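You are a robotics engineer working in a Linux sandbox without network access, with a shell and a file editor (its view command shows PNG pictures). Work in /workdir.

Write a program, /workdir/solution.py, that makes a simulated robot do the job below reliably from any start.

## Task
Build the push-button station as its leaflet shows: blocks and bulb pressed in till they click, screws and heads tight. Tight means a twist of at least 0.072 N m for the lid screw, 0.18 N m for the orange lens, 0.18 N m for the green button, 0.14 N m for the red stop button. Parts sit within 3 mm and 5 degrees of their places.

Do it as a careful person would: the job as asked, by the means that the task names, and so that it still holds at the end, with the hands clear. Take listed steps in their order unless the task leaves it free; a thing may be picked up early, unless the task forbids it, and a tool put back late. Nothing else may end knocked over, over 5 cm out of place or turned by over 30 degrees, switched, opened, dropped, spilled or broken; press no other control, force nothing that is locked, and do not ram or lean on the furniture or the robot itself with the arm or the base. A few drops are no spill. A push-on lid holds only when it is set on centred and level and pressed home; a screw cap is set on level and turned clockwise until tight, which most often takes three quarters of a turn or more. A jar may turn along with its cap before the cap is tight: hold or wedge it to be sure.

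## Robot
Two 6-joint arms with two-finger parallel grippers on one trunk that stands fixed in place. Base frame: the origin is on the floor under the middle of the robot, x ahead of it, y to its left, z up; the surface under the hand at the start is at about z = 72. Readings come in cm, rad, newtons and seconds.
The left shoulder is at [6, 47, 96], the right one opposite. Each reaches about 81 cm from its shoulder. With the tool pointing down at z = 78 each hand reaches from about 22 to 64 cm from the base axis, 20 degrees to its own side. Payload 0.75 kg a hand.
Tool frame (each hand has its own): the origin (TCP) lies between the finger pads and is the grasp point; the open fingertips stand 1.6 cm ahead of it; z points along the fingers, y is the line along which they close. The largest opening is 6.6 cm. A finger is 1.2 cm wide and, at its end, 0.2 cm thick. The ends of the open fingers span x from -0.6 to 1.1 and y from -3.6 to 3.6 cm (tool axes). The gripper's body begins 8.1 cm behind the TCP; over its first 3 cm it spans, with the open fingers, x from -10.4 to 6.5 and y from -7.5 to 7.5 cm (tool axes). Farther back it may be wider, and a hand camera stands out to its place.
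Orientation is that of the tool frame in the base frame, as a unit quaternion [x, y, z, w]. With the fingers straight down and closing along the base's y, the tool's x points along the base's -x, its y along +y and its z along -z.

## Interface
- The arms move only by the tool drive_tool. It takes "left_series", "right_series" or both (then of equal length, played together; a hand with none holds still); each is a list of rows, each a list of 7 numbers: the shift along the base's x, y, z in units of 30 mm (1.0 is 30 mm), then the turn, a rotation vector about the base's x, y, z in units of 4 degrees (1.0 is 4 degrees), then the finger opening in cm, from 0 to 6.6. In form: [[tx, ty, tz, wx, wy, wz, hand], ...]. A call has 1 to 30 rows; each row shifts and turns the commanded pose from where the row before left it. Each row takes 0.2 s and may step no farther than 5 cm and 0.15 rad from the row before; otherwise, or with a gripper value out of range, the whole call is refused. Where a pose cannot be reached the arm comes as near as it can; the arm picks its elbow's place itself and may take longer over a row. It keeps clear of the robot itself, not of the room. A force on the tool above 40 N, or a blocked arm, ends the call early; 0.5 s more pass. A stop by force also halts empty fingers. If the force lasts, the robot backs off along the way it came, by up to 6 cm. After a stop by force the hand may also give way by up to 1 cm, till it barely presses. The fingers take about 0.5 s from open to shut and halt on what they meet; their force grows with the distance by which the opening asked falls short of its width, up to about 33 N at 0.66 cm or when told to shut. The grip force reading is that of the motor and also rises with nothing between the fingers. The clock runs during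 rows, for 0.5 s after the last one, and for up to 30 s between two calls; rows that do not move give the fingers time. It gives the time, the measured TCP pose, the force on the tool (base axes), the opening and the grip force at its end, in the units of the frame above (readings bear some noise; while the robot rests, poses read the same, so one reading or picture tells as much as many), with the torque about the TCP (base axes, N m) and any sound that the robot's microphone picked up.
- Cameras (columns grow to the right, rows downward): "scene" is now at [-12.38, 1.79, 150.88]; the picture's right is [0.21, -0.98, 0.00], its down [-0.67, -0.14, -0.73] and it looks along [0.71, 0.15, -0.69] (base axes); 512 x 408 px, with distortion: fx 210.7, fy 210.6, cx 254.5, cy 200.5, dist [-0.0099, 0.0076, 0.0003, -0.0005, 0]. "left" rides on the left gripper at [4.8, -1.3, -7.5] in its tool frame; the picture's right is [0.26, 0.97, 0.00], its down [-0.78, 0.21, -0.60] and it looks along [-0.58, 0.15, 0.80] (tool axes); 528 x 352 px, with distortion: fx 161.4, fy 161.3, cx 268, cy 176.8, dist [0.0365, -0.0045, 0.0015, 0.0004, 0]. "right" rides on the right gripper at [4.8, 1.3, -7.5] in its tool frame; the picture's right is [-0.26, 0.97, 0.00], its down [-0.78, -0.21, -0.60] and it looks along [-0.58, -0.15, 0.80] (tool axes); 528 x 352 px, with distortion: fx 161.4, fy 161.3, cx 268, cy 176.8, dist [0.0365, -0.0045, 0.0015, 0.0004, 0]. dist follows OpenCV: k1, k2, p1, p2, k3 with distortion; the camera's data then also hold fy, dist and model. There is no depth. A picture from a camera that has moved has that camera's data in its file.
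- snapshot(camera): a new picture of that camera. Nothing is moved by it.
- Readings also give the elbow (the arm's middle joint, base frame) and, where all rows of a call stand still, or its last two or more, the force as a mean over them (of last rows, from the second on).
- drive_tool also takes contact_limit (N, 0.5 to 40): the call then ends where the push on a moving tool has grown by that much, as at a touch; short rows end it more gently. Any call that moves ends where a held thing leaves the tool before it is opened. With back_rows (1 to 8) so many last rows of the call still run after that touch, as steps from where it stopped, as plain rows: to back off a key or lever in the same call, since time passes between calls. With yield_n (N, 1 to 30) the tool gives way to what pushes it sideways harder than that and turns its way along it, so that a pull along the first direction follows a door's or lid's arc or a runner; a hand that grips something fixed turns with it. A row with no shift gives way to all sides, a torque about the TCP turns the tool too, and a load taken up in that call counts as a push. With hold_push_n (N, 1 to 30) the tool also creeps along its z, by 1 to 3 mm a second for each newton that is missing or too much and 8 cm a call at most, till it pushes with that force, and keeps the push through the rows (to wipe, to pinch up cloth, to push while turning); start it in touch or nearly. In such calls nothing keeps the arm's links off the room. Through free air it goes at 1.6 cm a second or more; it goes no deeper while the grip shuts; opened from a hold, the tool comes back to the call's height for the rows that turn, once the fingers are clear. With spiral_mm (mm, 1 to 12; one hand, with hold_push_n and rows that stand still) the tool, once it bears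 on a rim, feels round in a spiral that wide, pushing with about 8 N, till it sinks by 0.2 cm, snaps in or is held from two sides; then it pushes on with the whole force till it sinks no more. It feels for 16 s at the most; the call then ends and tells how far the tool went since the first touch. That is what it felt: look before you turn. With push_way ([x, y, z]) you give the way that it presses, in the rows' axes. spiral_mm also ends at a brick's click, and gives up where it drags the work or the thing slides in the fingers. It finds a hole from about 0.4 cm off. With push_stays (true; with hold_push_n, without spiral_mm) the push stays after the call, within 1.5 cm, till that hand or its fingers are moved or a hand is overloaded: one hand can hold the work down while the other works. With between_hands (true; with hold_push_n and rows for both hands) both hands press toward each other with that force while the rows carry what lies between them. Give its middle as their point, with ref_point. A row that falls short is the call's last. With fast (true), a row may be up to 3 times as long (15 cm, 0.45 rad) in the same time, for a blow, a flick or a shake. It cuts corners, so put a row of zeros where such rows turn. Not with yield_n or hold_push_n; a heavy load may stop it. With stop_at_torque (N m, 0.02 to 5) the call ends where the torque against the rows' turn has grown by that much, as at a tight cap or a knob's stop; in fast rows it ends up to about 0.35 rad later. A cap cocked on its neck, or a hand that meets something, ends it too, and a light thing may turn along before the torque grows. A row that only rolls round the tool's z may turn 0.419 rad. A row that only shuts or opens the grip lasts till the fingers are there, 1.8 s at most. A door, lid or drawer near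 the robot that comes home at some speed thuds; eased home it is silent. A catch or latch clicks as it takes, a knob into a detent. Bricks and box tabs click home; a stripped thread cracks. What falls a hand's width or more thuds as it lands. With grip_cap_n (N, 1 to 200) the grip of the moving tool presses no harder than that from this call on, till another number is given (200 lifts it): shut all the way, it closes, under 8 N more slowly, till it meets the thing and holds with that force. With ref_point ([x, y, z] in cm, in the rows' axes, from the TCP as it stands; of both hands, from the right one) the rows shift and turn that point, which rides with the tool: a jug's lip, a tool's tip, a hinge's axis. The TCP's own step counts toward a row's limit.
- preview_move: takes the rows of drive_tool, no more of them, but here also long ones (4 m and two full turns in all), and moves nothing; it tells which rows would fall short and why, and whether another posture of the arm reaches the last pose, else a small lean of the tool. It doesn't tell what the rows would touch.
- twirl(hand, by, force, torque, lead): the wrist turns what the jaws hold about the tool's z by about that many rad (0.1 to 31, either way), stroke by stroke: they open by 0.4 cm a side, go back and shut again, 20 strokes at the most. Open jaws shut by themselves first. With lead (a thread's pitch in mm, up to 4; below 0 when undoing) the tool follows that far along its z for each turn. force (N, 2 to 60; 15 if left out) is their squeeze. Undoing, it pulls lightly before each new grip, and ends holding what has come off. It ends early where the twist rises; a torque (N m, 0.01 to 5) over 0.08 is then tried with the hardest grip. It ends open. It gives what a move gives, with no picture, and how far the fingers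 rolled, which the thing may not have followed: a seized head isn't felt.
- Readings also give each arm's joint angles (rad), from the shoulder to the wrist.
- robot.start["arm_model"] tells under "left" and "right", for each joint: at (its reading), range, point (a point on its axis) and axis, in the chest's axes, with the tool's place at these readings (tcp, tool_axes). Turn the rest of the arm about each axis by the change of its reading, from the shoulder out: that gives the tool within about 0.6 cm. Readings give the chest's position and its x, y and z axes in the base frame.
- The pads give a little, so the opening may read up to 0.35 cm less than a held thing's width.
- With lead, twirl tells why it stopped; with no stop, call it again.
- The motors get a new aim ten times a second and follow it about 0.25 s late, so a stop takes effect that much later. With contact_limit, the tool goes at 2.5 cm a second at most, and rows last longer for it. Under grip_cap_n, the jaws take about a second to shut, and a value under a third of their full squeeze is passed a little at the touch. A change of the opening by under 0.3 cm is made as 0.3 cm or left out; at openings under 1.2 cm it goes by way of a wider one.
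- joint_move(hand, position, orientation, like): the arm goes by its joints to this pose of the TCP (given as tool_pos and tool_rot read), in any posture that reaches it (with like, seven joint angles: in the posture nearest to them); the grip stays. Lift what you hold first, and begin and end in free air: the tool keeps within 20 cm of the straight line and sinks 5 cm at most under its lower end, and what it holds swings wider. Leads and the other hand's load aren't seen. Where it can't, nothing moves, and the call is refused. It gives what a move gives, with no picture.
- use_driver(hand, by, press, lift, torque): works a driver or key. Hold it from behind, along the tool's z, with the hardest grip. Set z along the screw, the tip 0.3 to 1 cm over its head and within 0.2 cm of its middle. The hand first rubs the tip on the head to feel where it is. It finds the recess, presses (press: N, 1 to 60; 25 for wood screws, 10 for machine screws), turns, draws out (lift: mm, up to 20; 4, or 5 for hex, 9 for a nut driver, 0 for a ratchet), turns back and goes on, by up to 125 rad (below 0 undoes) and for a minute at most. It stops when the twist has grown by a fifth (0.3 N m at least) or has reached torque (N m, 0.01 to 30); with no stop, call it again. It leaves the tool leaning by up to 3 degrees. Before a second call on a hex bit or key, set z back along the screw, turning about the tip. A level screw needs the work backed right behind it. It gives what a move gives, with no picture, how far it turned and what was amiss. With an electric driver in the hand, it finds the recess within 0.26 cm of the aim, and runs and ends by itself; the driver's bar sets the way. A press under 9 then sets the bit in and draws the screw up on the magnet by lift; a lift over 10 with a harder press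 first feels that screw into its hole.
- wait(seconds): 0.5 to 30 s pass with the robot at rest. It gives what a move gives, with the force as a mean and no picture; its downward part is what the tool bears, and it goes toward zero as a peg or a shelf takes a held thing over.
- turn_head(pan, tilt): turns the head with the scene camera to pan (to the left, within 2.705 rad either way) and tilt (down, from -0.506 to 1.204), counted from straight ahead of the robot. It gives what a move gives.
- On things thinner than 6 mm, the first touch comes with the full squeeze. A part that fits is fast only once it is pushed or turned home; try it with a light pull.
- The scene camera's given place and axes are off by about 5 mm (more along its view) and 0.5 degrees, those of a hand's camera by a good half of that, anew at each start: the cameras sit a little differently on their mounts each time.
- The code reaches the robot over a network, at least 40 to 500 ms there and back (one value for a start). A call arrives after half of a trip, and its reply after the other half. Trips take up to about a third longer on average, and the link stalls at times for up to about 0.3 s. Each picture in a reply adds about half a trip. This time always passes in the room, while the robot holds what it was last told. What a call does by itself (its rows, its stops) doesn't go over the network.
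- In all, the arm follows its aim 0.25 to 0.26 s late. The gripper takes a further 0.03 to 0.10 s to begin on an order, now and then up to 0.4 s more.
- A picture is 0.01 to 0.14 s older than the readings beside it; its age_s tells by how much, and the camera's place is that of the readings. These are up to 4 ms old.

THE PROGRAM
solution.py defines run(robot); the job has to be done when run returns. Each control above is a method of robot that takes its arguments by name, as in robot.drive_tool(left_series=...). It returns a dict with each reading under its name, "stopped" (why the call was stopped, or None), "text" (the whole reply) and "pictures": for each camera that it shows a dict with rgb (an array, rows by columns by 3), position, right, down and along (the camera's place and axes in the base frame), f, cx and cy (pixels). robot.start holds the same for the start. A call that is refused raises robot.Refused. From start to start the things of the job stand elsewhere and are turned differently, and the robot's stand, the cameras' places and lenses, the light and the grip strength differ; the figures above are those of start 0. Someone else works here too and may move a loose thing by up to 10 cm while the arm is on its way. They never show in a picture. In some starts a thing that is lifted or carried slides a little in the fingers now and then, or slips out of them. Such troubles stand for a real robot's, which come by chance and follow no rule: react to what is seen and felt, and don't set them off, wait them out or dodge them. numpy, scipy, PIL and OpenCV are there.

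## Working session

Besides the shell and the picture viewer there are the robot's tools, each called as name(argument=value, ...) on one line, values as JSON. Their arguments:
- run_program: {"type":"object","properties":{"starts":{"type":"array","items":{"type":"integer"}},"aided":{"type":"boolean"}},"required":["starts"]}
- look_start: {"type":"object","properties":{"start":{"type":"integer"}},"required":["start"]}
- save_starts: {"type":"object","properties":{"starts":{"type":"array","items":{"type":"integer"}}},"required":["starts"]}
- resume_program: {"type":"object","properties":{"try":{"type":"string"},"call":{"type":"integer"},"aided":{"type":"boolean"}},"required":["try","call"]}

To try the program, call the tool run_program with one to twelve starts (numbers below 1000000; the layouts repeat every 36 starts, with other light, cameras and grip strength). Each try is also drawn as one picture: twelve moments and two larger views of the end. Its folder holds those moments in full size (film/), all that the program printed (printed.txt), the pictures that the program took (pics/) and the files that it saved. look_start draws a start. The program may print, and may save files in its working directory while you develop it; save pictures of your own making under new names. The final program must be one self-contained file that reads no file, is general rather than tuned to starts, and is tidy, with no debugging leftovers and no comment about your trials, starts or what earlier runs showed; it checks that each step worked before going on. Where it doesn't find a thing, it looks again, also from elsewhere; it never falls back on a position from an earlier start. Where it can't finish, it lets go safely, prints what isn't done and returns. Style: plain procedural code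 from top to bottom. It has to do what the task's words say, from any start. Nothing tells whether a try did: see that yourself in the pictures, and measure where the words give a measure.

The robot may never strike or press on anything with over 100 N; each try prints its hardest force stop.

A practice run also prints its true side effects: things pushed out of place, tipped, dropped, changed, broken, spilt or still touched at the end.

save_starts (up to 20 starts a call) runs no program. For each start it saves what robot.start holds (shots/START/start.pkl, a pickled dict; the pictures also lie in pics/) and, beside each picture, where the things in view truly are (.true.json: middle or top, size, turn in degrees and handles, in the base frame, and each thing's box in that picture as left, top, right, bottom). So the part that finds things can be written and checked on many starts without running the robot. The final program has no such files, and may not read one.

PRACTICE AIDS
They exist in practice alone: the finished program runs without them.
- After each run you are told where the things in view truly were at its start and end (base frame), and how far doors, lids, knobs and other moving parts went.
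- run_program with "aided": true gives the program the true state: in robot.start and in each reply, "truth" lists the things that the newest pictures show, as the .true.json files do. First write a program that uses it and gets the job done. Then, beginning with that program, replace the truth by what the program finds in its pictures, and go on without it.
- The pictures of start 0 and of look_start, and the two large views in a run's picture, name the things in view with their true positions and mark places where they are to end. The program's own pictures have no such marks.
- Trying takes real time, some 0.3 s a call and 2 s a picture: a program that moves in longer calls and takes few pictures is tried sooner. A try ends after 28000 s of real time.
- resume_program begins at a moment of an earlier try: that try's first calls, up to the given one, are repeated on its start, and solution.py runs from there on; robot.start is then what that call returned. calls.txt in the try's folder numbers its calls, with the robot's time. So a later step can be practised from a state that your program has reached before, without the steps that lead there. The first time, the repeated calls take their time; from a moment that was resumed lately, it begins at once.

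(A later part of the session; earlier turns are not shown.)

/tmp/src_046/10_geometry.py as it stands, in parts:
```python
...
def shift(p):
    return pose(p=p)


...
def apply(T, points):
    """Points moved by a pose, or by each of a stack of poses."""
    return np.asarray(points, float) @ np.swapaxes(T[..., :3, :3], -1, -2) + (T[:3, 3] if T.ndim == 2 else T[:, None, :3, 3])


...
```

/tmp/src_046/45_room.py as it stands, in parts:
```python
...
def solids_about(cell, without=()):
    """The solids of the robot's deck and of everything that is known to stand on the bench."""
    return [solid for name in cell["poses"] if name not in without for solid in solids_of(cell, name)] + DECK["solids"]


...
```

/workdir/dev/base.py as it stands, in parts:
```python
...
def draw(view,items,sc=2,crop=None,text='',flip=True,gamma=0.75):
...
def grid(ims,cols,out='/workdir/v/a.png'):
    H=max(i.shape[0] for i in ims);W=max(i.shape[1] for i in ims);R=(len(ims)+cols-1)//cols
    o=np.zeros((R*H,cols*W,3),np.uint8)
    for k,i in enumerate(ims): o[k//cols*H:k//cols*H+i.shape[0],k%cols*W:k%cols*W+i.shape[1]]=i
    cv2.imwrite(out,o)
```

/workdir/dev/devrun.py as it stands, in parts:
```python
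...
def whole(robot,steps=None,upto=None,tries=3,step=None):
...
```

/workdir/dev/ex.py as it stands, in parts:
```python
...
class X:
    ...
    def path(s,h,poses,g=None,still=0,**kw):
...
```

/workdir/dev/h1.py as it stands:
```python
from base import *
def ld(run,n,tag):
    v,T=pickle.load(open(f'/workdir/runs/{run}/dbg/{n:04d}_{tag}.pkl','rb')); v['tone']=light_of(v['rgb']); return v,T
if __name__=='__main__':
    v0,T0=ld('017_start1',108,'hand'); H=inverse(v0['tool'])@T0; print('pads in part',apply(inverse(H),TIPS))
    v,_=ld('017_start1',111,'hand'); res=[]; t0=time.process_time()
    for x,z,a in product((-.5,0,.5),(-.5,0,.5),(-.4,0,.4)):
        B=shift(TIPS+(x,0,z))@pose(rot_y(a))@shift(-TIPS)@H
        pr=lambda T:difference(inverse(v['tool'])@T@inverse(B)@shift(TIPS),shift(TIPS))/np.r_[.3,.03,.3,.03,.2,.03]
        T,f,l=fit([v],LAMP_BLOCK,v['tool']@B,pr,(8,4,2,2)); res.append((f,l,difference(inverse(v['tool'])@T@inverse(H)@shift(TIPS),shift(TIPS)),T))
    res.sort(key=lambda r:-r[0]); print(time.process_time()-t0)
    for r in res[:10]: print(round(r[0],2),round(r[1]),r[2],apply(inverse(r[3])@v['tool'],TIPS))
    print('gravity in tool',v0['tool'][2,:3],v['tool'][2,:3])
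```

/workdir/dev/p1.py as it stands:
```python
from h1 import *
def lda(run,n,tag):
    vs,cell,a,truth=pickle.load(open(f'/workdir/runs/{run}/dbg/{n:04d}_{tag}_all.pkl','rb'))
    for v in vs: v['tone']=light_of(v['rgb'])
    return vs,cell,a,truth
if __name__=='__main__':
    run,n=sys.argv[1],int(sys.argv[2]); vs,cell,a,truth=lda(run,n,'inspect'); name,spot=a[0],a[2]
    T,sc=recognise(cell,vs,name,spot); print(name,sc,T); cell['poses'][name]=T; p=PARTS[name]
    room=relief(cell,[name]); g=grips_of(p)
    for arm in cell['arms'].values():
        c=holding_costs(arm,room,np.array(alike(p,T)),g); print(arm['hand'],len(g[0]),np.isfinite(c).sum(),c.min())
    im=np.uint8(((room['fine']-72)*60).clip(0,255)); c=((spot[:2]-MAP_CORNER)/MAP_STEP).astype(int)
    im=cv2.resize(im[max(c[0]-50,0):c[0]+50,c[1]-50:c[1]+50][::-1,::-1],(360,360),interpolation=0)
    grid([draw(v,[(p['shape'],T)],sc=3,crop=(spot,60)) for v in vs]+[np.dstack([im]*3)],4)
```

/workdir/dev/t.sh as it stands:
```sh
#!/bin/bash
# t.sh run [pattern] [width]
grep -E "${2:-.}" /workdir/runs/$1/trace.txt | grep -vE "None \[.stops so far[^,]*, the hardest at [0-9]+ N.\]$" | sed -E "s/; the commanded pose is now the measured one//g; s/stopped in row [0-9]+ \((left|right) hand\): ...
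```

```bash
cd /workdir; dev/t.sh 047_start44 "SETBACK|CHECKPOINT|PLAN|grip |inspect|heard|FAILED|dragg" 150
```

```text
[140 374s] CHECKPOINT fit the green switch block cpu 0 real 241
[147 388s] inspect green switch block .478 [45.38 6.47 75.39]
[154 408s] dragging [-. -1. .] [.045 -.145 -.337] [-.5 -.9 4.8] [. . -1.]
[155 411s] dragged [.699 -2.163 -.374] [-4.5 6.9 9.6]
[162 424s] inspect green switch block .533 [44.811 6.565 75.314]
[162 424s] PLAN green switch block left False 3.78 [.166 .003 -.986] [-.045 -.168 -.985]
[171 444s] grip 3.72 3.78 [.05 .121 -.21 -.003 -.002 -.004]
[187 475s] inspect green switch block .69 [43.21 22.897 73.733]
[187 475s] PLAN green switch block left True 1.78 [-.194 -.738 -.646] [. -.643 -.766]
[195 488s] grip 1.68 1.78 [.12 .019 -.128 .001 -.003 -.002]
[211 517s] ['heard: snap']
[221 536s] CHECKPOINT fit the red switch block cpu 15 real 378
[227 550s] inspect red switch block .582 [58.702 12.932 73.379]
[227 550s] PLAN red switch block left True 1.78 [.348 .063 -.935] [-.003 -.766 -.643]
[236 566s] grip 1.68 1.78 [-.026 .059 -.084 -.011 -.014 -.]
[255 599s] ['heard: snap']
[265 618s] CHECKPOINT fit the bulb cpu 18 real 451
[272 636s] inspect bulb .348 [36.185 42.682 72.805]
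[272 636s] PLAN bulb left False 2.663 [. . -1.] rough
[279 650s] grip 2.49 2.663 [.077 -.012 .013 .002 .002 -.001]
[298 681s] inspect bulb .489 [43.452 22.688 73.597]
[298 681s] PLAN bulb left True 1.18 [.184 .465 -.866] [-.228 -.836 -.5]
[308 704s] grip 1.05 1.18 [-.179 .114 -.034 .004 -.001 .]
[341 783s] ['heard: snap']
[355 810s] CHECKPOINT end cpu 26 real 686
```

```bash
cd /workdir && cat > solution.py <<'EOF'
import sys; sys.path.insert(0,'/workdir/dev')
from devrun import *
def run(robot):
    whole(robot,tries=5)
EOF
python dev/build.py /tmp/s.py
```

```text
unused globals []
2259 lines; longest 141
```

run_program(starts=[37,68,45,12,2,52,54,55,57,58,59,60], aided=true)

```text
start 37: the program ran to its end; ended at 3586 s after 1867 calls; force stops 0; side effects: none; picture: runs/048_start37/film.png
truly, at the start (base frame, cm): station lid middle [33.8, -5.0, 74.8], turned -90.0 degrees; white legend plate middle [53.7, 28.5, 73.3], turned -169.0 degrees; black legend plate middle [30.7, 21.3, 73.3], turned 160.0 degrees; red legend plate middle [42.4, 36.7, 72.4], turned -80.0 degrees; white lamp block middle [31.5, 10.6, 73.8], turned 9.0 degrees; green switch block middle [56.1, -3.7, 73.8], turned -89.0 degrees; red switch block middle [60.7, 13.4, 72.9], turned 4.0 degrees; pilot bulb middle [36.4, 21.8, 73.5], turned 48.0 degrees; lid screw middle [42.3, -21.8, 74.9], turned -90.0 degrees; lid screw middle [42.3, -26.2, 74.9], turned -90.0 degrees; orange lens middle [33.4, -17.1, 74.2], turned -105.0 degrees; green button middle [24.9, -34.8, 73.8], turned 138.0 degrees; red stop button middle [29.3, -23.5, 74.3], turned 25.0 degrees; station case middle [45.3, -5.0, 74.8], turned -90.0 degrees; button kit board middle [41.3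, -5.0, 73.6], turned -90.0 degrees; red screwdriver middle [50.3, -29.5, 74.4], turned 90.0 degrees
truly, at the end (base frame, cm): station lid middle [44.7, -4.7, 78.3], turned -89.0 degrees; white legend plate middle [44.0, -0.2, 79.7], turned -88.0 degrees; black legend plate middle [44.0, -4.7, 79.7], turned -87.0 degrees; red legend plate middle [44.1, -9.4, 79.7], turned -88.0 degrees; lid screw middle [44.9, -12.5, 77.7], turned -91.0 degrees; lid screw middle [44.6, 3.1, 77.7], turned -74.0 degrees; orange lens middle [44.6, -0.1, 80.8], turned -103.0 degrees; green button middle [44.7, -4.7, 80.4], turned 127.0 degrees; red stop button middle [44.8, -9.3, 81.0], turned 31.0 degrees; red screwdriver middle [50.0, -29.6, 74.4], turned 90.0 degrees

start 68: the program ran to its end; ended at 2691 s after 1592 calls; force stops 0; side effects: pb head orange is still touched; picture: runs/048_start68/film.png
truly, at the start (base frame, cm): station lid middle [34.0, 0.5, 74.8], turned 85.0 degrees; white legend plate middle [40.3, 45.7, 72.4], turned 62.0 degrees; black legend plate middle [25.1, 3.1, 73.3], turned 86.0 degrees; red legend plate middle [55.3, 46.1, 72.4], turned -43.0 degrees; white lamp block middle [38.9, 20.3, 73.8], turned -41.0 degrees; green switch block middle [57.7, 10.5, 73.8], turned 9.0 degrees; red switch block middle [59.3, 27.6, 73.4], turned 0.0 degrees; pilot bulb middle [26.5, 8.5, 73.5], turned -61.0 degrees; lid screw middle [42.3, -11.8, 74.9], turned -90.0 degrees; orange lens middle [25.5, -23.9, 74.2], turned -117.0 degrees; green button middle [39.7, -37.0, 72.9], turned 135.0 degrees; red stop button middle [27.7, -17.0, 74.3], turned 94.0 degrees; button kit board middle [41.3, 5.0, 73.6], turned -90.0 degrees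; station case middle [45.3, 5.0, 74.8], turned -90.0 degrees; red screwdriver middle [50.3, -19.5, 74.4], turned 90.0 degrees
truly, at the end (base frame, cm): station lid middle [32.5, -10.5, 78.3], turned -91.0 degrees; white legend plate middle [32.0, -5.9, 79.7], turned -91.0 degrees; black legend plate middle [31.8, -10.5, 79.7], turned -90.0 degrees; red legend plate middle [31.8, -15.0, 79.7], turned -92.0 degrees; lid screw middle [32.4, -18.3, 77.7], turned -36.0 degrees; lid screw middle [32.7, -2.7, 77.7], turned -71.0 degrees; orange lens middle [32.3, -6.3, 84.0], turned -66.0 degrees; green button middle [32.5, -10.5, 80.4], turned 83.0 degrees; red stop button middle [41.2, -28.4, 74.3], turned 108.0 degrees; station case middle [32.6, -10.5, 74.8], turned -91.0 degrees; button kit board middle [41.2, 4.9, 73.6], turned -90.0 degrees; red screwdriver middle [49.9, -19.7, 74.4], turned 91.0 degrees; button station leaflet middle [73.2, -2.2, 85.3], turned -89.0 degrees
FAILED screw the orange lens on tight

start 45: the program ran to its end; ended at 3383 s after 1593 calls; force stops 0; side effects: none; picture: runs/048_start45/film.png
truly, at the start (base frame, cm): station lid middle [33.4, 1.3, 74.8], turned -85.0 degrees; white legend plate middle [45.5, 43.1, 73.1], turned -166.0 degrees; black legend plate middle [27.8, 28.2, 73.3], turned -12.0 degrees; red legend plate middle [42.6, 35.5, 73.3], turned -90.0 degrees; white lamp block middle [34.1, 15.8, 73.8], turned -73.0 degrees; green switch block middle [59.8, 34.4, 73.3], turned 0.0 degrees; red switch block middle [56.5, 14.6, 73.8], turned 4.0 degrees; pilot bulb middle [26.5, 1.7, 73.5], turned 20.0 degrees; lid screw middle [42.3, -11.8, 74.9], turned -90.0 degrees; lid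 screw middle [42.3, -16.2, 74.9], turned -90.0 degrees; orange lens middle [25.9, -9.7, 74.2], turned 83.0 degrees; green button middle [26.4, -19.1, 73.8], turned -26.0 degrees; red stop button middle [33.8, -12.0, 74.3], turned -90.0 degrees; station case middle [45.3, 5.0, 74.8], turned -90.0 degrees; button kit board middle [41.3, 5.0, 73.6], turned -90.0 degrees; red screwdriver middle [50.3, -19.5, 74.4], turned 90.0 degrees
truly, at the end (base frame, cm): station lid middle [44.6, 5.3, 78.3], turned -91.0 degrees; white legend plate middle [44.1, 9.9, 79.7], turned -92.0 degrees; black legend plate middle [43.9, 5.3, 79.7], turned -93.0 degrees; red legend plate middle [43.8, 0.7, 79.7], turned -93.0 degrees; lid screw middle [44.9, 13.1, 77.7], turned -94.0 degrees; orange lens middle [44.8, 9.9, 80.8], turned 138.0 degrees; green button middle [44.6, 5.3, 80.4], turned -26.0 degrees; red stop button middle [44.5, 0.7, 81.0], turned -84.0 degrees; red screwdriver middle [50.4, -19.5, 74.4], turned 90.0 degrees

start 12: the program ran to its end; ended at 2839 s after 1447 calls; force stops 1, the hardest at 40 N; side effects: pb head orange is still touched; picture: runs/048_start12/film.png
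truly, at the start (base frame, cm): station lid middle [43.8, -5.0, 74.8], turned -90.0 degrees; white legend plate middle [60.6, 25.0, 73.3], turned -90.0 degrees; black legend plate middle [39.8, 21.6, 73.3], turned -86.0 degrees; red legend plate middle [60.6, 36.4, 72.4], turned -11.0 degrees; white lamp block middle [44.5, 8.2, 73.8], turned 46.0 degrees; green switch block middle [70.2, 22.1, 73.3], turned 20.0 degrees; red switch block middle [67.0, 26.2, 73.8], turned -6.0 degrees; pilot bulb middle [38.2, 12.9, 73.5], turned -26.0 degrees; lid screw middle [52.3, -21.8, 74.9], turned -90.0 degrees; orange lens middle [37.6, -36.1, 74.2], turned 63.0 degrees; green button middle [36.4, -23.6, 73.8], turned -60.0 degrees; red stop button middle [35.0, -15.8, 74.3], turned -27.0 degrees; button kit board middle [51.3, -5.0, 73.6], turned -90.0 degrees; station case middle [55.3, -5.0, 74.8], turned -90.0 degrees; red screwdriver middle [60.3, -29.5, 74.4], turned 90.0 degrees
truly, at the end (base frame, cm): station lid middle [42.2, -17.2, 78.3], turned -90.0 degrees; white legend plate middle [41.5, -12.6, 79.7], turned -91.0 degrees; black legend plate middle [41.5, -17.2, 79.7], turned -89.0 degrees; red legend plate middle [41.5, -21.8, 79.7], turned -91.0 degrees; white lamp block middle [42.2, -12.6, 75.7], turned -90.0 degrees; red switch block middle [42.2, -21.8, 75.9], turned -90.0 degrees; pilot bulb middle [42.2, -12.6, 77.7], turned 105.0 degrees; lid screw middle [42.2, -25.0, 77.7], turned -106.0 degrees; lid screw middle [42.3, -9.4, 77.7], turned -65.0 degrees; orange lens middle [40.2, -14.5, 89.4], turned 92.0 degrees; green button middle [42.2, -17.2, 80.4], turned -68.0 degrees; red stop button middle [49.4, -36.8, 74.3], turned -55.0 degrees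; station case middle [42.2, -17.2, 74.8], turned -90.0 degrees; button kit board middle [51.2, -5.1, 73.6], turned -90.0 degrees; red screwdriver middle [60.7, -29.6, 74.4], turned 90.0 degrees; button station leaflet middle [85.3, -16.7, 85.3], turned -81.0 degrees
FAILED screw the orange lens on tight

start 2: the program ran to its end; ended at 2867 s after 1668 calls; force stops 0; side effects: none; picture: runs/048_start2/film.png
truly, at the start (base frame, cm): station lid middle [33.8, 5.0, 74.8], turned -90.0 degrees; white legend plate middle [47.4, 46.8, 72.4], turned -68.0 degrees; black legend plate middle [26.3, 13.9, 73.3], turned 34.0 degrees; red legend plate middle [54.6, 42.7, 73.3], turned -164.0 degrees; white lamp block middle [37.3, 43.7, 73.4], turned 76.0 degrees; green switch block middle [55.4, 19.2, 73.8], turned 148.0 degrees; red switch block middle [56.2, 0.9, 73.8], turned -17.0 degrees; pilot bulb middle [31.7, 31.2, 73.5], turned -47.0 degrees; lid screw middle [42.3, -11.8, 74.9], turned -90.0 degrees; lid screw middle [42.3, -16.2, 74.9], turned -90.0 degrees; orange lens middle [27.2, -21.3, 74.2], turned -169.0 degrees; green button middle [37.0, -36.8, 72.9], turned -167.0 degrees; red stop button middle [28.5, -12.3, 74.3], turned 45.0 degrees; red screwdriver middle [50.3, -19.5, 74.4], turned 90.0 degrees; button kit board middle [41.3, 5.0, 73.6], turned -90.0 degrees; station case middle [45.3, 5.0, 74.8], turned -90.0 degrees
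truly, at the end (base frame, cm): station lid middle [43.8, 4.5, 78.3], turned -87.0 degrees; white legend plate middle [42.8, 9.1, 79.7], turned -87.0 degrees; black legend plate middle [43.1, 4.5, 79.7], turned -88.0 degrees; red legend plate middle [43.3, -0.1, 79.7], turned -88.0 degrees; lid screw middle [43.3, 12.3, 77.7], turned -96.0 degrees; orange lens middle [43.5, 9.1, 80.8], turned -126.0 degrees; green button middle [43.8, 4.5, 80.4], turned 106.0 degrees; red stop button middle [44.0, -0.1, 81.0], turned 84.0 degrees; red screwdriver middle [50.2, -19.7, 74.4], turned 90.0 degrees

start 52: the program ran to its end; ended at 3200 s after 1704 calls; force stops 0; side effects: none; picture: runs/048_start52/film.png
truly, at the start (base frame, cm): station lid middle [33.8, 0.0, 74.8], turned -90.0 degrees; white legend plate middle [49.9, 40.0, 72.4], turned 80.0 degrees; black legend plate middle [31.8, 18.0, 73.3], turned -177.0 degrees; red legend plate middle [42.6, 30.5, 73.3], turned -90.0 degrees; white lamp block middle [26.2, 8.8, 73.8], turned 77.0 degrees; green switch block middle [59.7, 31.0, 72.9], turned -75.0 degrees; red switch block middle [54.5, 23.1, 73.8], turned 94.0 degrees; pilot bulb middle [33.5, 26.6, 73.5], turned 63.0 degrees; lid screw middle [42.3, -16.8, 74.9], turned -90.0 degrees; lid screw middle [42.3, -21.2, 74.9], turned -90.0 degrees; orange lens middle [25.2, -7.6, 74.2], turned -149.0 degrees; green button middle [31.6, -38.1, 73.4], turned 98.0 degrees; red stop button middle [27.5, -18.6, 74.3], turned -122.0 degrees; button kit board middle [41.3, 0.0, 73.6], turned -90.0 degrees; station case middle [45.3, 0.0, 74.8], turned -90.0 degrees; red screwdriver middle [50.3, -24.5, 74.4], turned 90.0 degrees
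truly, at the end (base frame, cm): station lid middle [44.5, 1.1, 78.3], turned -90.0 degrees; white legend plate middle [43.9, 5.7, 79.7], turned -92.0 degrees; black legend plate middle [43.8, 1.1, 79.7], turned -92.0 degrees; red legend plate middle [43.8, -3.5, 79.7], turned -91.0 degrees; lid screw middle [44.6, 8.8, 77.7], turned -84.0 degrees; orange lens middle [44.5, 5.7, 80.8], turned -93.0 degrees; green button middle [44.5, 1.1, 80.4], turned -161.0 degrees; red stop button middle [44.5, -3.5, 81.0], turned -130.0 degrees; red screwdriver middle [50.2, -24.6, 74.4], turned 90.0 degrees

start 54: the program ran to its end; ended at 3278 s after 1827 calls; force stops 0; side effects: none; picture: runs/048_start54/film.png
truly, at the start (base frame, cm): station lid middle [33.8, -5.0, 74.8], turned -90.0 degrees; white legend plate middle [50.6, 25.0, 73.3], turned -90.0 degrees; black legend plate middle [27.1, 4.7, 73.3], turned -97.0 degrees; red legend plate middle [39.9, 35.6, 72.4], turned 90.0 degrees; white lamp block middle [30.6, 11.4, 73.8], turned 43.0 degrees; green switch block middle [58.1, 19.0, 73.7], turned 0.0 degrees; red switch block middle [57.8, 6.1, 73.8], turned -18.0 degrees; pilot bulb middle [28.3, -12.3, 73.5], turned -3.0 degrees; lid screw middle [42.3, -21.8, 74.9], turned -90.0 degrees; lid screw middle [42.3, -26.2, 74.9], turned -90.0 degrees; orange lens middle [26.7, -16.8, 74.2], turned 150.0 degrees; green button middle [28.0, -23.1, 73.8], turned 127.0 degrees; red stop button middle [36.0, -18.8, 74.3], turned -17.0 degrees; button kit board middle [41.3, -5.0, 73.6], turned -90.0 degrees; station case middle [45.3, -5.0, 74.8], turned -90.0 degrees; red screwdriver middle [50.3, -29.5, 74.4], turned 90.0 degrees
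truly, at the end (base frame, cm): station lid middle [45.1, -5.3, 78.3], turned -93.0 degrees; white legend plate middle [44.7, -0.6, 79.7], turned -94.0 degrees; black legend plate middle [44.4, -5.3, 79.7], turned -92.0 degrees; red legend plate middle [44.2, -9.8, 79.7], turned -94.0 degrees; lid screw middle [44.7, -13.1, 77.7], turned -92.0 degrees; lid screw middle [45.5, 2.5, 77.7], turned -76.0 degrees; orange lens middle [45.3, -0.7, 80.8], turned -159.0 degrees; green button middle [45.1, -5.3, 80.4], turned 147.0 degrees; red stop button middle [44.8, -9.9, 81.0], turned 13.0 degrees; red screwdriver middle [50.1, -29.6, 74.4], turned 91.0 degrees

start 55: the program ran to its end; ended at 2518 s after 1381 calls; force stops 0; side effects: none; picture: runs/048_start55/film.png
truly, at the start (base frame, cm): station lid middle [38.8, -5.0, 74.8], turned -90.0 degrees; white legend plate middle [55.0, 35.3, 72.4], turned -25.0 degrees; black legend plate middle [47.6, 19.0, 73.3], turned -90.0 degrees; red legend plate middle [47.6, 35.3, 72.4], turned -78.0 degrees; white lamp block middle [36.5, 13.2, 73.8], turned -135.0 degrees; green switch block middle [64.4, 17.7, 73.3], turned 0.0 degrees; red switch block middle [64.1, 11.8, 73.4], turned -4.0 degrees; pilot bulb middle [31.0, 4.1, 73.5], turned 18.0 degrees; orange lens middle [33.1, -23.0, 74.2], turned 74.0 degrees; green button middle [32.6, -42.9, 73.5], turned 179.0 degrees; red stop button middle [31.6, -16.5, 74.3], turned 37.0 degrees; button kit board middle [46.3, -5.0, 73.6], turned -90.0 degrees; station case middle [50.3, -5.0, 74.8], turned -90.0 degrees; red screwdriver middle [55.3, -29.5, 74.4], turned 90.0 degrees
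truly, at the end (base frame, cm): station lid middle [37.9, -12.9, 78.4], turned -90.0 degrees; white legend plate middle [55.0, 35.3, 72.4], turned -25.0 degrees; black legend plate middle [47.6, 19.0, 73.3], turned -90.0 degrees; red legend plate middle [47.6, 35.3, 72.4], turned -78.0 degrees; lid screw middle [37.9, -20.7, 78.0], turned -63.0 degrees; orange lens middle [43.7, -49.0, 73.3], turned 28.0 degrees; green button middle [32.6, -42.9, 73.5], turned 179.0 degrees; red stop button middle [44.7, -33.8, 74.3], turned 7.0 degrees; red screwdriver middle [55.3, -29.5, 74.4], turned 90.0 degrees; station case middle [37.9, -12.9, 74.8], turned -90.0 degrees
FAILED set the left screw in

start 57: the program ran to its end; ended at 2838 s after 1639 calls; force stops 0; side effects: none; picture: runs/048_start57/film.png
truly, at the start (base frame, cm): station lid middle [32.5, -0.8, 74.8], turned -78.0 degrees; white legend plate middle [50.9, 35.9, 72.4], turned -30.0 degrees; black legend plate middle [31.1, 14.4, 73.3], turned 77.0 degrees; red legend plate middle [42.4, 31.7, 73.3], turned 100.0 degrees; white lamp block middle [44.2, 10.7, 73.8], turned 150.0 degrees; green switch block middle [58.9, 13.6, 73.5], turned 0.0 degrees; red switch block middle [56.6, 7.6, 73.8], turned -17.0 degrees; pilot bulb middle [33.3, 26.3, 73.5], turned -12.0 degrees; lid screw middle [42.3, -21.8, 74.9], turned -90.0 degrees; lid screw middle [42.3, -26.2, 74.9], turned -90.0 degrees; orange lens middle [24.9, -33.6, 74.2], turned 111.0 degrees; green button middle [24.1, -23.3, 73.5], turned -161.0 degrees; red stop button middle [32.6, -18.7, 74.3], turned 48.0 degrees; red screwdriver middle [50.3, -29.5, 74.4], turned 90.0 degrees; station case middle [45.3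, -5.0, 74.8], turned -90.0 degrees; button kit board middle [41.3, -5.0, 73.6], turned -90.0 degrees
truly, at the end (base frame, cm): station lid middle [45.0, -4.9, 78.3], turned -91.0 degrees; white legend plate middle [44.4, -0.3, 79.7], turned -91.0 degrees; black legend plate middle [44.4, -4.9, 79.7], turned -92.0 degrees; red legend plate middle [44.3, -9.5, 79.7], turned -90.0 degrees; lid screw middle [45.0, -12.7, 77.7], turned -100.0 degrees; lid screw middle [45.1, 2.9, 77.7], turned -119.0 degrees; orange lens middle [45.1, -0.3, 80.8], turned 90.0 degrees; green button middle [45.0, -4.9, 80.4], turned 169.0 degrees; red stop button middle [45.0, -9.5, 81.0], turned 54.0 degrees; red screwdriver middle [49.8, -29.7, 74.4], turned 90.0 degrees

start 58: the program ran to its end; ended at 2993 s after 1738 calls; force stops 0; side effects: none; picture: runs/048_start58/film.png
truly, at the start (base frame, cm): station lid middle [38.8, 0.0, 74.8], turned -90.0 degrees; white legend plate middle [55.3, 37.4, 73.3], turned -173.0 degrees; black legend plate middle [31.8, 7.6, 73.3], turned -150.0 degrees; red legend plate middle [49.6, 39.2, 72.9], turned -8.0 degrees; white lamp block middle [46.1, 14.5, 73.8], turned 141.0 degrees; green switch block middle [61.4, 27.2, 73.8], turned 72.0 degrees; red switch block middle [60.1, 13.9, 73.8], turned 49.0 degrees; pilot bulb middle [40.9, 26.3, 73.5], turned -16.0 degrees; lid screw middle [47.3, -16.8, 74.9], turned -90.0 degrees; orange lens middle [33.5, -36.3, 74.2], turned -142.0 degrees; green button middle [34.6, -23.2, 73.8], turned 110.0 degrees; red stop button middle [31.7, -10.5, 74.3], turned 180.0 degrees; station case middle [50.3, 0.0, 74.8], turned -90.0 degrees; button kit board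 middle [46.3, 0.0, 73.6], turned -90.0 degrees; red screwdriver middle [55.3, -24.5, 74.4], turned 90.0 degrees
truly, at the end (base frame, cm): station lid middle [49.8, -0.1, 78.3], turned -90.0 degrees; white legend plate middle [49.1, 4.5, 79.7], turned -89.0 degrees; black legend plate middle [50.0, 0.6, 79.7], turned 172.0 degrees; red legend plate middle [49.2, -4.7, 79.7], turned -89.0 degrees; lid screw middle [49.9, -7.9, 77.7], turned -120.0 degrees; lid screw middle [49.8, 7.7, 77.7], turned -96.0 degrees; orange lens middle [49.8, 4.5, 80.8], turned -112.0 degrees; green button middle [49.8, -0.1, 80.4], turned 95.0 degrees; red stop button middle [49.9, -4.7, 81.0], turned 159.0 degrees; red screwdriver middle [55.0, -24.7, 74.4], turned 90.0 degrees

start 59: the program ran to its end; ended at 4219 s after 2073 calls; force stops 0; side effects: none; picture: runs/048_start59/film.png
truly, at the start (base frame, cm): station lid middle [33.8, 0.0, 74.8], turned -90.0 degrees; white legend plate middle [55.1, 34.0, 73.3], turned -49.0 degrees; black legend plate middle [29.7, 29.5, 73.3], turned 25.0 degrees; red legend plate middle [48.7, 39.9, 72.4], turned -93.0 degrees; white lamp block middle [27.0, 18.8, 73.8], turned -175.0 degrees; green switch block middle [58.5, 9.6, 73.7], turned -6.0 degrees; red switch block middle [58.8, 22.2, 73.5], turned -9.0 degrees; pilot bulb middle [44.7, 15.2, 73.5], turned 55.0 degrees; lid screw middle [42.3, -16.8, 74.9], turned -90.0 degrees; lid screw middle [42.3, -21.2, 74.9], turned -90.0 degrees; orange lens middle [39.3, -36.8, 74.2], turned 174.0 degrees; green button middle [25.2, -35.2, 73.8], turned -30.0 degrees; red stop button middle [26.5, 2.9, 74.3], turned -125.0 degrees; station case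 middle [45.3, 0.0, 74.8], turned -90.0 degrees; button kit board middle [41.3, 0.0, 73.6], turned -90.0 degrees; red screwdriver middle [50.3, -24.5, 74.4], turned 90.0 degrees
truly, at the end (base frame, cm): station lid middle [45.1, -0.2, 78.3], turned -90.0 degrees; white legend plate middle [44.4, 4.5, 79.7], turned -90.0 degrees; black legend plate middle [44.4, -0.2, 79.7], turned -91.0 degrees; red legend plate middle [44.4, -4.8, 79.7], turned -89.0 degrees; lid screw middle [45.1, -8.0, 77.7], turned -107.0 degrees; lid screw middle [45.1, 7.6, 77.7], turned -98.0 degrees; orange lens middle [45.1, 4.4, 80.8], turned -144.0 degrees; green button middle [45.1, -0.2, 80.4], turned -33.0 degrees; red stop button middle [45.1, -4.8, 81.0], turned 123.0 degrees; red screwdriver middle [50.1, -24.6, 74.4], turned 90.0 degrees

start 60: the program ran to its end; ended at 3132 s after 1715 calls; force stops 0; side effects: none; picture: runs/048_start60/film.png
truly, at the start (base frame, cm): station lid middle [33.8, -5.0, 74.8], turned -90.0 degrees; white legend plate middle [54.9, 31.5, 73.7], turned -137.0 degrees; black legend plate middle [31.3, 12.6, 73.3], turned 151.0 degrees; red legend plate middle [42.1, 33.5, 73.0], turned 178.0 degrees; white lamp block middle [43.3, 12.5, 74.5], turned -90.0 degrees; green switch block middle [59.0, 22.3, 73.4], turned 0.0 degrees; red switch block middle [59.5, 4.8, 73.4], turned 0.0 degrees; pilot bulb middle [28.7, 5.5, 73.5], turned -28.0 degrees; lid screw middle [42.3, -21.8, 74.9], turned -90.0 degrees; orange lens middle [32.9, -47.0, 73.3], turned 82.0 degrees; green button middle [28.0, -36.5, 73.8], turned -95.0 degrees; red stop button middle [27.2, 1.0, 74.3], turned -11.0 degrees; station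 case middle [45.3, -5.0, 74.8], turned -90.0 degrees; button kit board middle [41.3, -5.0, 73.6], turned -90.0 degrees; red screwdriver middle [50.3, -29.5, 74.4], turned 90.0 degrees
truly, at the end (base frame, cm): station lid middle [44.6, -4.7, 78.3], turned -89.0 degrees; white legend plate middle [43.8, -0.1, 79.7], turned -88.0 degrees; black legend plate middle [43.9, -4.6, 79.7], turned -90.0 degrees; red legend plate middle [44.0, -9.3, 79.7], turned -89.0 degrees; lid screw middle [44.7, -12.5, 77.7], turned -87.0 degrees; lid screw middle [44.5, 3.1, 77.7], turned -105.0 degrees; orange lens middle [44.6, -0.1, 80.8], turned -32.0 degrees; green button middle [44.6, -4.7, 80.4], turned -99.0 degrees; red stop button middle [44.7, -9.3, 81.0], turned 162.0 degrees; red screwdriver middle [50.0, -29.5, 74.4], turned 90.0 degrees
```

```bash
cd /workdir; for r in runs/048_*; do echo "== ${r#runs/048_}: $(grep SETBACK $r/trace.txt | sed -E 's/ [0-9]+s\] SETBACK( the)?//; s/\[//' | tr '\n' ';' | cut -c1-520)"; done
```

```text
== start12: 850 right arm stopped: stopped in row 1 (right hand): the force on the tool passed its limit at 40 N (the readings are from after the stop); the commanded pose is now the measured one;1441 right arm stopped: out of reach;1442 right arm stopped: out of reach;1443 right arm stopped: out of reach;1444 right arm stopped: out of reach;1445 right arm stopped: out of reach;1446 right arm stopped: out of reach;1447 right arm stopped: out of reach;
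== start2: 
== start37: 453 right arm stopped: stopped in row 3 (right hand): the held thing left the tool; the commanded pose is now the measured one;
== start45: 
== start52: 322 bulb did not click;
== start54: 362 bulb is not where it was;1825 left arm stopped: out of reach;
== start55: 752 left screw does not sit in its place;836 left screw was not found;1067 left screw was not found;1216 left screw was not found;1378 left screw was not found;
== start57: 
== start58: 
== start59: 1208 white plate did not go in;1437 white plate did not go in;
== start60: 1399 left arm stopped: out of reach;
== start68: 320 bulb did not click;1371 green button did not go in;1586 right arm stopped: out of reach;1587 right arm stopped: out of reach;1588 right arm stopped: out of reach;1589 right arm stopped: out of reach;1590 right arm stopped: out of reach;1591 right arm stopped: out of reach;1592 right arm stopped: out of reach;
```

```bash
cd /workdir && for s in 68 12; do echo == $s; dev/t.sh 048_start$s "SETBACK|CHECKPOINT|PLAN|grip |hover|inspect|aligned|lower|felt|settled|check |hand |heard|FAILED" 150 | sed -n '/CHECKPOINT screw the orange/,$p' | head -32; done
```

```text
== 68
[1559 2637s] CHECKPOINT screw the orange lens on tight cpu 93 real 2911
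[1565 2650s] check white plate .796 [.007 -.024 .033 .003 .004 .006]
[1571 2665s] inspect orange lens .572 [35.995 -27.924 74.213]
[1571 2665s] PLAN orange lens right True 2.96 [-.149 -.086 -.985] [-.125 -.12 -.985]
[1573 2669s] hover .831 [.024 -.017 -.039 . -.006 -.002]
[1579 2677s] grip 2.88 2.96 [-.058 .019 -.007 .002 -.004 -.002]
[1581 2678s] hand .749 [.007 -.031 -.035 .001 .028 .001] 2.88
[1583 2681s] hand .631 [.017 .006 .017 -.007 .004 .] 2.88
[1585 2684s] hand .689 [-.404 .018 -.151 .013 -.471 .004] 2.88
[1586 2686s] ['right hand out of reach, approached as far as the arm can: row 8 (row 8: joint 2, 5 at its end (1 is at the shoulder); short by .8 cm a
[1586 2686s] SETBACK the right arm stopped: out of reach
[1587 2687s] ['right hand out of reach, approached as far as the arm can: row 1 (row 1: joint 2, 5 at its end (1 is at the shoulder); short by .5 cm a
[1587 2687s] SETBACK the right arm stopped: out of reach
[1588 2688s] ['right hand out of reach, approached as far as the arm can: row 1 (row 1: joint 2, 5 at its end (1 is at the shoulder); short by .5 cm a
[1588 2688s] SETBACK the right arm stopped: out of reach
[1589 2689s] ['right hand out of reach, approached as far as the arm can: row 1 (row 1: joint 2, 5 at its end (1 is at the shoulder); short by .4 cm a
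[1589 2689s] SETBACK the right arm stopped: out of reach
[1590 2690s] ['right hand out of reach, approached as far as the arm can: row 1 (row 1: joint 2, 5 at its end (1 is at the shoulder); short by .5 cm a
[1590 2690s] SETBACK the right arm stopped: out of reach
[1590 2690s] FAILED screw the orange lens on tight
[1591 2690s] ['right hand out of reach, approached as far as the arm can: row 1 (row 1: joint 2, 5 at its end (1 is at the shoulder); short by .5 cm a
[1591 2690s] SETBACK the right arm stopped: out of reach
[1592 2691s] ['right hand out of reach, approached as far as the arm can: row 1 (row 1: joint 2, 5 at its end (1 is at the shoulder); short by .4 cm a
[1592 2691s] SETBACK the right arm stopped: out of reach
[1592 2691s] CHECKPOINT end cpu 96 real 2961
== 12
[1413 2770s] CHECKPOINT screw the orange lens on tight cpu 74 real 2926
[1419 2786s] check white plate .809 [-.007 .009 .04 .003 -.007 -.013]
[1425 2802s] inspect orange lens .717 [37.737 -36.159 74.228]
[1425 2802s] PLAN orange lens right True 2.96 [-.168 -.051 -.985] [-.124 -.122 -.985]
[1427 2807s] hover .879 [.03 -.007 -.032 .002 -.004 -.007]
[1434 2820s] grip 2.83 2.96 [.06 -.034 .014 .002 -.007 .006]
[1436 2821s] hand .705 [-.008 -.014 .011 .001 .014 -.003] 2.83
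[1438 2825s] hand .693 [.006 -.012 -.007 -. -.006 -.] 2.83
[1440 2828s] hand .723 [-.343 .035 -.206 .001 -.465 .004] 2.83
[1441 2831s] ['right hand out of reach, approached as far as the arm can: row 4 (row 4: joint 2, 5 at its end (1 is at the shoulder); short by .4 cm a
[1441 2831s] SETBACK the right arm stopped: out of reach
[1442 2832s] ['right hand out of reach, approached as far as the arm can: row 4 (row 4: joint 5 at its end (1 is at the shoulder); short by 1.0 cm and
[1442 2832s] SETBACK the right arm stopped: out of reach
[1443 2834s] ['right hand out of reach, approached as far as the arm can: row 3 (row 3: joint 5 at its end (1 is at the shoulder); short by 1.0 cm and
[1443 2834s] SETBACK the right arm stopped: out of reach
[1444 2835s] ['right hand out of reach, approached as far as the arm can: row 3 (row 3: joint 5 at its end (1 is at the shoulder); short by 1.0 cm and
[1444 2835s] SETBACK the right arm stopped: out of reach
[1445 2837s] ['right hand out of reach, approached as far as the arm can: row 2 (row 2: joint 5 at its end (1 is at the shoulder); short by .6 cm and 
[1445 2837s] SETBACK the right arm stopped: out of reach
[1445 2837s] FAILED screw the orange lens on tight
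[1446 2838s] ['right hand out of reach, approached as far as the arm can: row 2 (row 2: joint 5 at its end (1 is at the shoulder); short by .7 cm and 
[1446 2838s] SETBACK the right arm stopped: out of reach
[1447 2839s] ['right hand out of reach, approached as far as the arm can: row 2 (row 2: joint 5 at its end (1 is at the shoulder); short by .6 cm and 
[1447 2839s] SETBACK the right arm stopped: out of reach
[1447 2839s] CHECKPOINT end cpu 76 real 2989
```

```bash
cd /workdir/dev && python - <<'EOF'
from p1 import *
ims=[]
for run,ns in (('048_start68',(1581,1583,1585)),('048_start12',(1436,1438,1440))):
    for n in ns:
        ims.append(cv2.resize(cv2.imread(f'/workdir/runs/{run}/dbg/{n:04d}_hand.png'),(330,330)))
grid(ims,3)
EOF
cd ..; grep -E "^\[(1586|1587) " runs/048_start68/trace.txt | cut -c1-400; grep -B3 "SETBACK" runs/048_start54/trace.txt | tail -4 | cut -c1-300;  grep -B3 "SETBACK" runs/048_start60/trace.txt | tail -4 | cut -c1-300; grep -B6 "SETBACK" runs/048_start12/trace.txt | head -7 | cut -c1-250
```

```text
[1586 2686s] NOTE drive_tool None ['right hand out of reach, approached as far as the arm can: row 8 (row 8: joint 2, 5 at its end (1 is at the shoulder); short by 0.8 cm and 0.0 rad)']
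[1586 2686s] SETBACK the right arm stopped: out of reach
[1587 2687s] NOTE drive_tool None ['right hand out of reach, approached as far as the arm can: row 1 (row 1: joint 2, 5 at its end (1 is at the shoulder); short by 0.5 cm and 0.0 rad)']
[1587 2687s] SETBACK the right arm stopped: out of reach
[1822 3267s] station 0.708 [-0.55  -0.184  0.038 -0.005  0.    -0.025]
[1822 3267s] slid [ 0.066 -0.686  0.038 -0.005  0.    -0.064] [-0.001 -0.05   0.     0.     0.     0.002]
[1825 3272s] NOTE drive_tool None ['left hand out of reach, approached as far as the arm can: row 1 (row 1: the arm is stretched; short by 0.7 cm and 0.035 rad)']
[1825 3272s] SETBACK the left arm stopped: out of reach
[1381 2514s] hand 0.775 [ 0.01   0.004  0.008 -0.004  0.023 -0.   ] 2.86
[1384 2522s] hand 0.713 [ 0.008 -0.018  0.036  0.005  0.008  0.002] 2.86
[1399 2548s] NOTE drive_tool None ['left hand out of reach, approached as far as the arm can: row 1 (row 1: joint 2 at its end (1 is at the shoulder); short by 2.5 cm and 0.035 rad)']
[1399 2548s] SETBACK the left arm stopped: out of reach
[837 1612s] check right screw 0.736 [ 0.004 -0.007 -0.035 -0.012 -0.009  0.   ]
[837 1612s] CHECKPOINT turn the left screw in cpu 47 real 1602
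[839 1618s] station 0.855 [-0.058  0.018  0.04  -0.002  0.006  0.002]
[846 1630s] gripped [0.008 0.062 0.007] [-0.51 -0.48  2.2 ] 0.78
[848 1637s] turned left screw 0.2 inf 0.05 [-0.8  0.9  6.2] 0.78 [(78.3, 52.0)]
[850 1640s] NOTE drive_tool stopped in row 1 (right hand): the force on the tool passed its limit at 40 N (the readings are from after the stop); the commanded pose is now the measured one ['stops so far: 1, the hardest at 40 N', 'stopped in row 1 (r
[850 1640s] SETBACK the right arm stopped: stopped in row 1 (right hand): the force on the tool passed its limit at 40 N (the readings are from after the stop); the commanded pose is now the measured one
```

View /workdir/v/a.png

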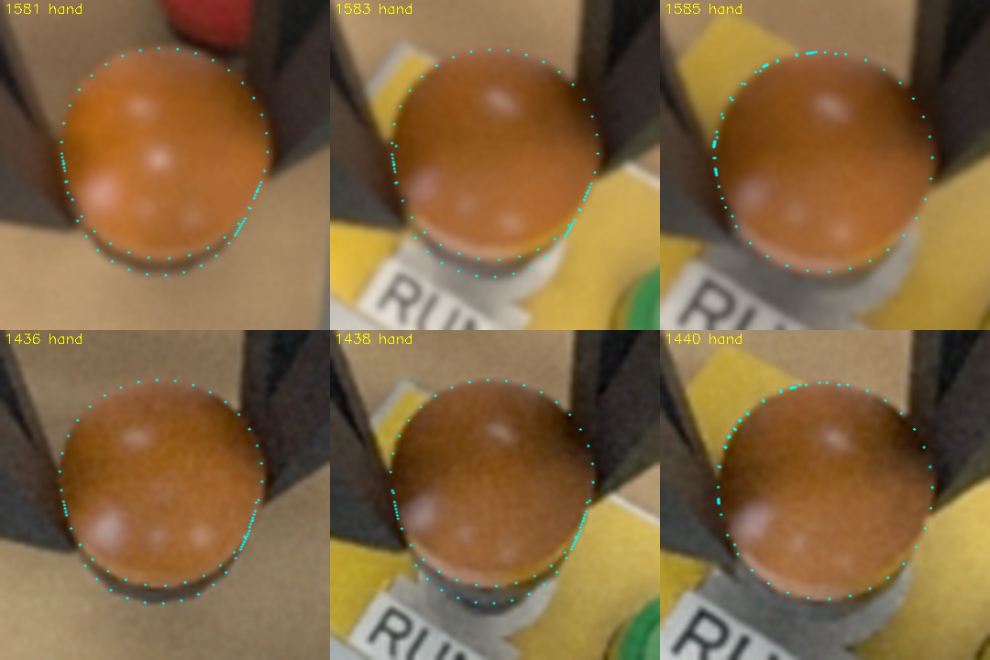

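```bash
cd /workdir && dev/t.sh 048_start55 "SETBACK|CHECKPOINT|PLAN|grip |hover|inspect|aligned|lower|felt|sunk|settled|check |hand |heard|FAILED" 150 | sed -n '/CHECKPOINT set the left/,$p' | head -34; echo; dev/t.sh 048_start58 "SETBACK|CHECKPOINT|PLAN|aligned|lower|felt|settled|check |turned|gripped|heard|FAILED" 150 | sed -n '/CHECKPOINT screw the green/,/CHECKPOINT screw the orange/p'
```

```text
[677 1150s] CHECKPOINT set the left screw in cpu 48 real 1074
[683 1164s] inspect left screw .422 [47.169 -26.211 74.9]
[683 1164s] PLAN left screw right True .86 [-.005 -.001 -1.] [. . -1.]
[685 1168s] hover .642 [-.029 .041 -.002 -. -. .]
[691 1176s] grip .78 .86 [-.033 .011 -.033 .007 -.002 .008]
[693 1177s] hand .969 [-.045 -.002 .007 .043 .001 -.001] .78
[695 1180s] hand .709 [.005 -.072 -.024 -.036 -.037 -.] .78
[699 1187s] hand .802 [.037 .03 -.027 .012 .014 .003] .78
[706 1203s] aligned left screw 0 [.075 -.044 3.857 .004 -.002 .007]
[708 1205s] lower -.036 [.093 -.033 3.656 .004 -.002 .007] [-1. -1.8 4.1]
[711 1208s] hand .725 [-. -.028 .024 -.012 .015 -.002] .78
[714 1213s] hand .901 [.011 .002 -.02 .007 .005 .002] .78
[718 1222s] aligned left screw 1 [.021 .015 3.886 .004 -.002 .008]
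[721 1225s] lower .38 [.036 .04 3.24 .003 -.001 .007] [.2 .2 1.1]
[736 1238s] sunk .699 [.001 .033 .399] [-.3 -.9 5.8]
[745 1252s] check left screw .181 [.27 .275 .609 -.016 .01 .012]
[752 1269s] check left screw .418 [.502 .232 .601 -.02 .058 .016]
[752 1269s] SETBACK the left screw does not sit in its place
[761 1289s] inspect left screw 0 [38.363 -4.902 78.208]
[829 1425s] inspect left screw .164 [74.488 22.921 72.334]
[836 1442s] inspect left screw .134 [47.199 -21.897 75.9]
[836 1442s] SETBACK the left screw was not found
[905 1577s] inspect left screw .171 [74.239 22.875 72.331]
[972 1712s] inspect left screw .188 [74.238 22.902 72.334]
[987 1745s] inspect left screw .149 [73.977 22.824 72.276]
[1054 1876s] inspect left screw .177 [47.179 -26.298 75.9]
[1060 1889s] inspect left screw .154 [47.183 -21.898 75.9]
[1067 1904s] inspect left screw 0 [45.235 36.404 72.462]
[1067 1904s] SETBACK the left screw was not found
[1136 2037s] inspect left screw .147 [46.848 -26.603 74.86]
[1203 2165s] inspect left screw .169 [47.177 -26.278 75.9]
[1209 2178s] inspect left screw .142 [47.179 -21.878 75.9]
[1216 2194s] inspect left screw 0 [45.207 36.423 72.462]
[1216 2194s] SETBACK the left screw was not found

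[1274 2216s] CHECKPOINT screw the green button on tight cpu 72 real 2248
[1280 2230s] check black plate .68 [.018 -.364 -.022 .007 .017 .034]
[1287 2249s] check black plate .648 [.006 -.345 -.057 -.039 .02 .034]
[1294 2267s] PLAN black plate right True 3.06 [-.015 -.036 -.999] [. . -1.]
[1310 2293s] aligned black plate 0 [.017 .049 1.186 .003 -.001 -.004]
[1314 2296s] lower .461 [.043 .062 .519 .003 -.001 -.006] [.2 .1 1.1]
[1318 2299s] settled black plate [-.075 .031 .343 .04 -.027 .014] [.3 -1.5 4.8]
[1327 2312s] check black plate .637 [.004 .038 .088 .068 .014 -.018]
[1333 2327s] PLAN green button right True 3.0 [-.173 -.001 -.985] [-.166 -.051 -.985]
[1349 2352s] aligned green button 0 [.016 .021 1.059 .002 -.002 .002]
[1351 2354s] lower .354 [.054 .011 .446 .003 -.004 .002] [.6 .2 1.2]
[1355 2356s] settled green button [.027 -.036 .278 -.038 .077 -.001] [-1.2 -.8 7.4]
[1364 2370s] check green button .704 [.027 -.009 .303 .003 -.006 .003]
[1372 2384s] gripped [.009 .056 .077] [-.03 -.34 7.32] 2.89
[1374 2390s] turned green button .144 3.821 -.17 [2.1 1.7 -1.5] 2.89 [(80.6, -36.0)]
[1386 2407s] gripped [-.036 -.001 .133] [-.31 .2 3.04] 2.86
[1388 2411s] turned green button .225 inf .11 [1.1 -.5 5.1] 2.86 [(80.6, 228.0)]
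[1400 2428s] gripped [.008 .005 .026] [.23 .74 5.61] 2.86
[1402 2432s] turned green button .225 inf .04 [.1 -1.2 2.] 2.86 [(80.5, 137.0)]
[1413 2451s] gripped [-.046 -.005 .096] [.5 .35 5.7] 2.86
[1415 2460s] turned green button .144 5.432 -.29 [1.5 -.2 -.1] 2.86 [(80.4, 180.0)]
[1427 2479s] gripped [-.061 -.016 .05] [1.42 .51 4.87] 2.89
[1429 2480s] turned green button .225 .034 -.19 [-2.1 -.8 -2.1] 2.89 [(80.4, 184.0)]
[1439 2496s] check green button .738 [.011 .018 -.007 .005 . -.003]
[1445 2509s] check black plate .596 [.091 -.077 -.294 -.008 -.158 -.007]
[1445 2509s] CHECKPOINT screw the orange lens on tight cpu 85 real 2645
```

```bash
cd /workdir/dev && python - <<'EOF'
from p1 import *
ims=[]
for n in (745,752):
    vs,cell,a,truth=lda('048_start55',n,'check'); T=cell['poses']['case']@shift(PARTS['left screw']['place'])
    print([(k,t['centre']) for k,t in truth.items() if 'screw' in k or 'lid' in k])
    ims+=[draw(v,[(SCREW,shift(.6*Z)@T,(255,255,0),solids_about(cell,['left screw']))] if k==0 else [],sc=5,crop=(apply(T,4*Z),24)) for k,v in enumerate(vs)]
for n in (1280,1327,1364,1445):
    vs,cell,a,truth=lda('048_start58',n,'check'); T=cell['poses']['case']@shift(PARTS['black plate']['place'])
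    print(n,[(t['centre'],t['yaw']) for k,t in truth.items() if 'black' in k])
    ims+=[draw(v,[],sc=2,crop=(apply(T,0*Z),60),text=str(n)) for v in vs]
grid(ims,6)
EOF
```

```text
[('station lid', [37.9, -12.9, 78.4]), ('red screwdriver', [55.3, -29.5, 74.4]), ('lid screw-22', [47.6, -21.8, 78.5]), ('lid screw-26', [47.5, -26.0, 78.5]), ('lid screw-20', [38.5, -20.5, 84.0]), ('lid screw-21', [37.9, -20.7, 78.0]), ('lid screw-5', [38.5, -4.8, 78.4]), ('lid screw-6', [37.4, -5.8, 85.1])]
[('station lid', [37.9, -12.9, 78.4]), ('red screwdriver', [55.3, -29.5, 74.4]), ('lid screw-22', [47.6, -21.8, 78.5]), ('lid screw-26', [47.5, -26.0, 78.5]), ('lid screw-20', [38.5, -20.5, 84.0]), ('lid screw-21', [37.9, -20.7, 78.0]), ('lid screw-5', [38.5, -4.8, 78.4]), ('lid screw-6', [37.4, -5.8, 85.1])]
1280 [([37.0, -13.5, 79.7], -86.0)]
1327 [([37.0, -13.1, 79.8], -89.0)]
1364 [([37.0, -13.1, 79.8], -89.0)]
1445 [([37.5, -12.3, 79.7], 175.0)]
```

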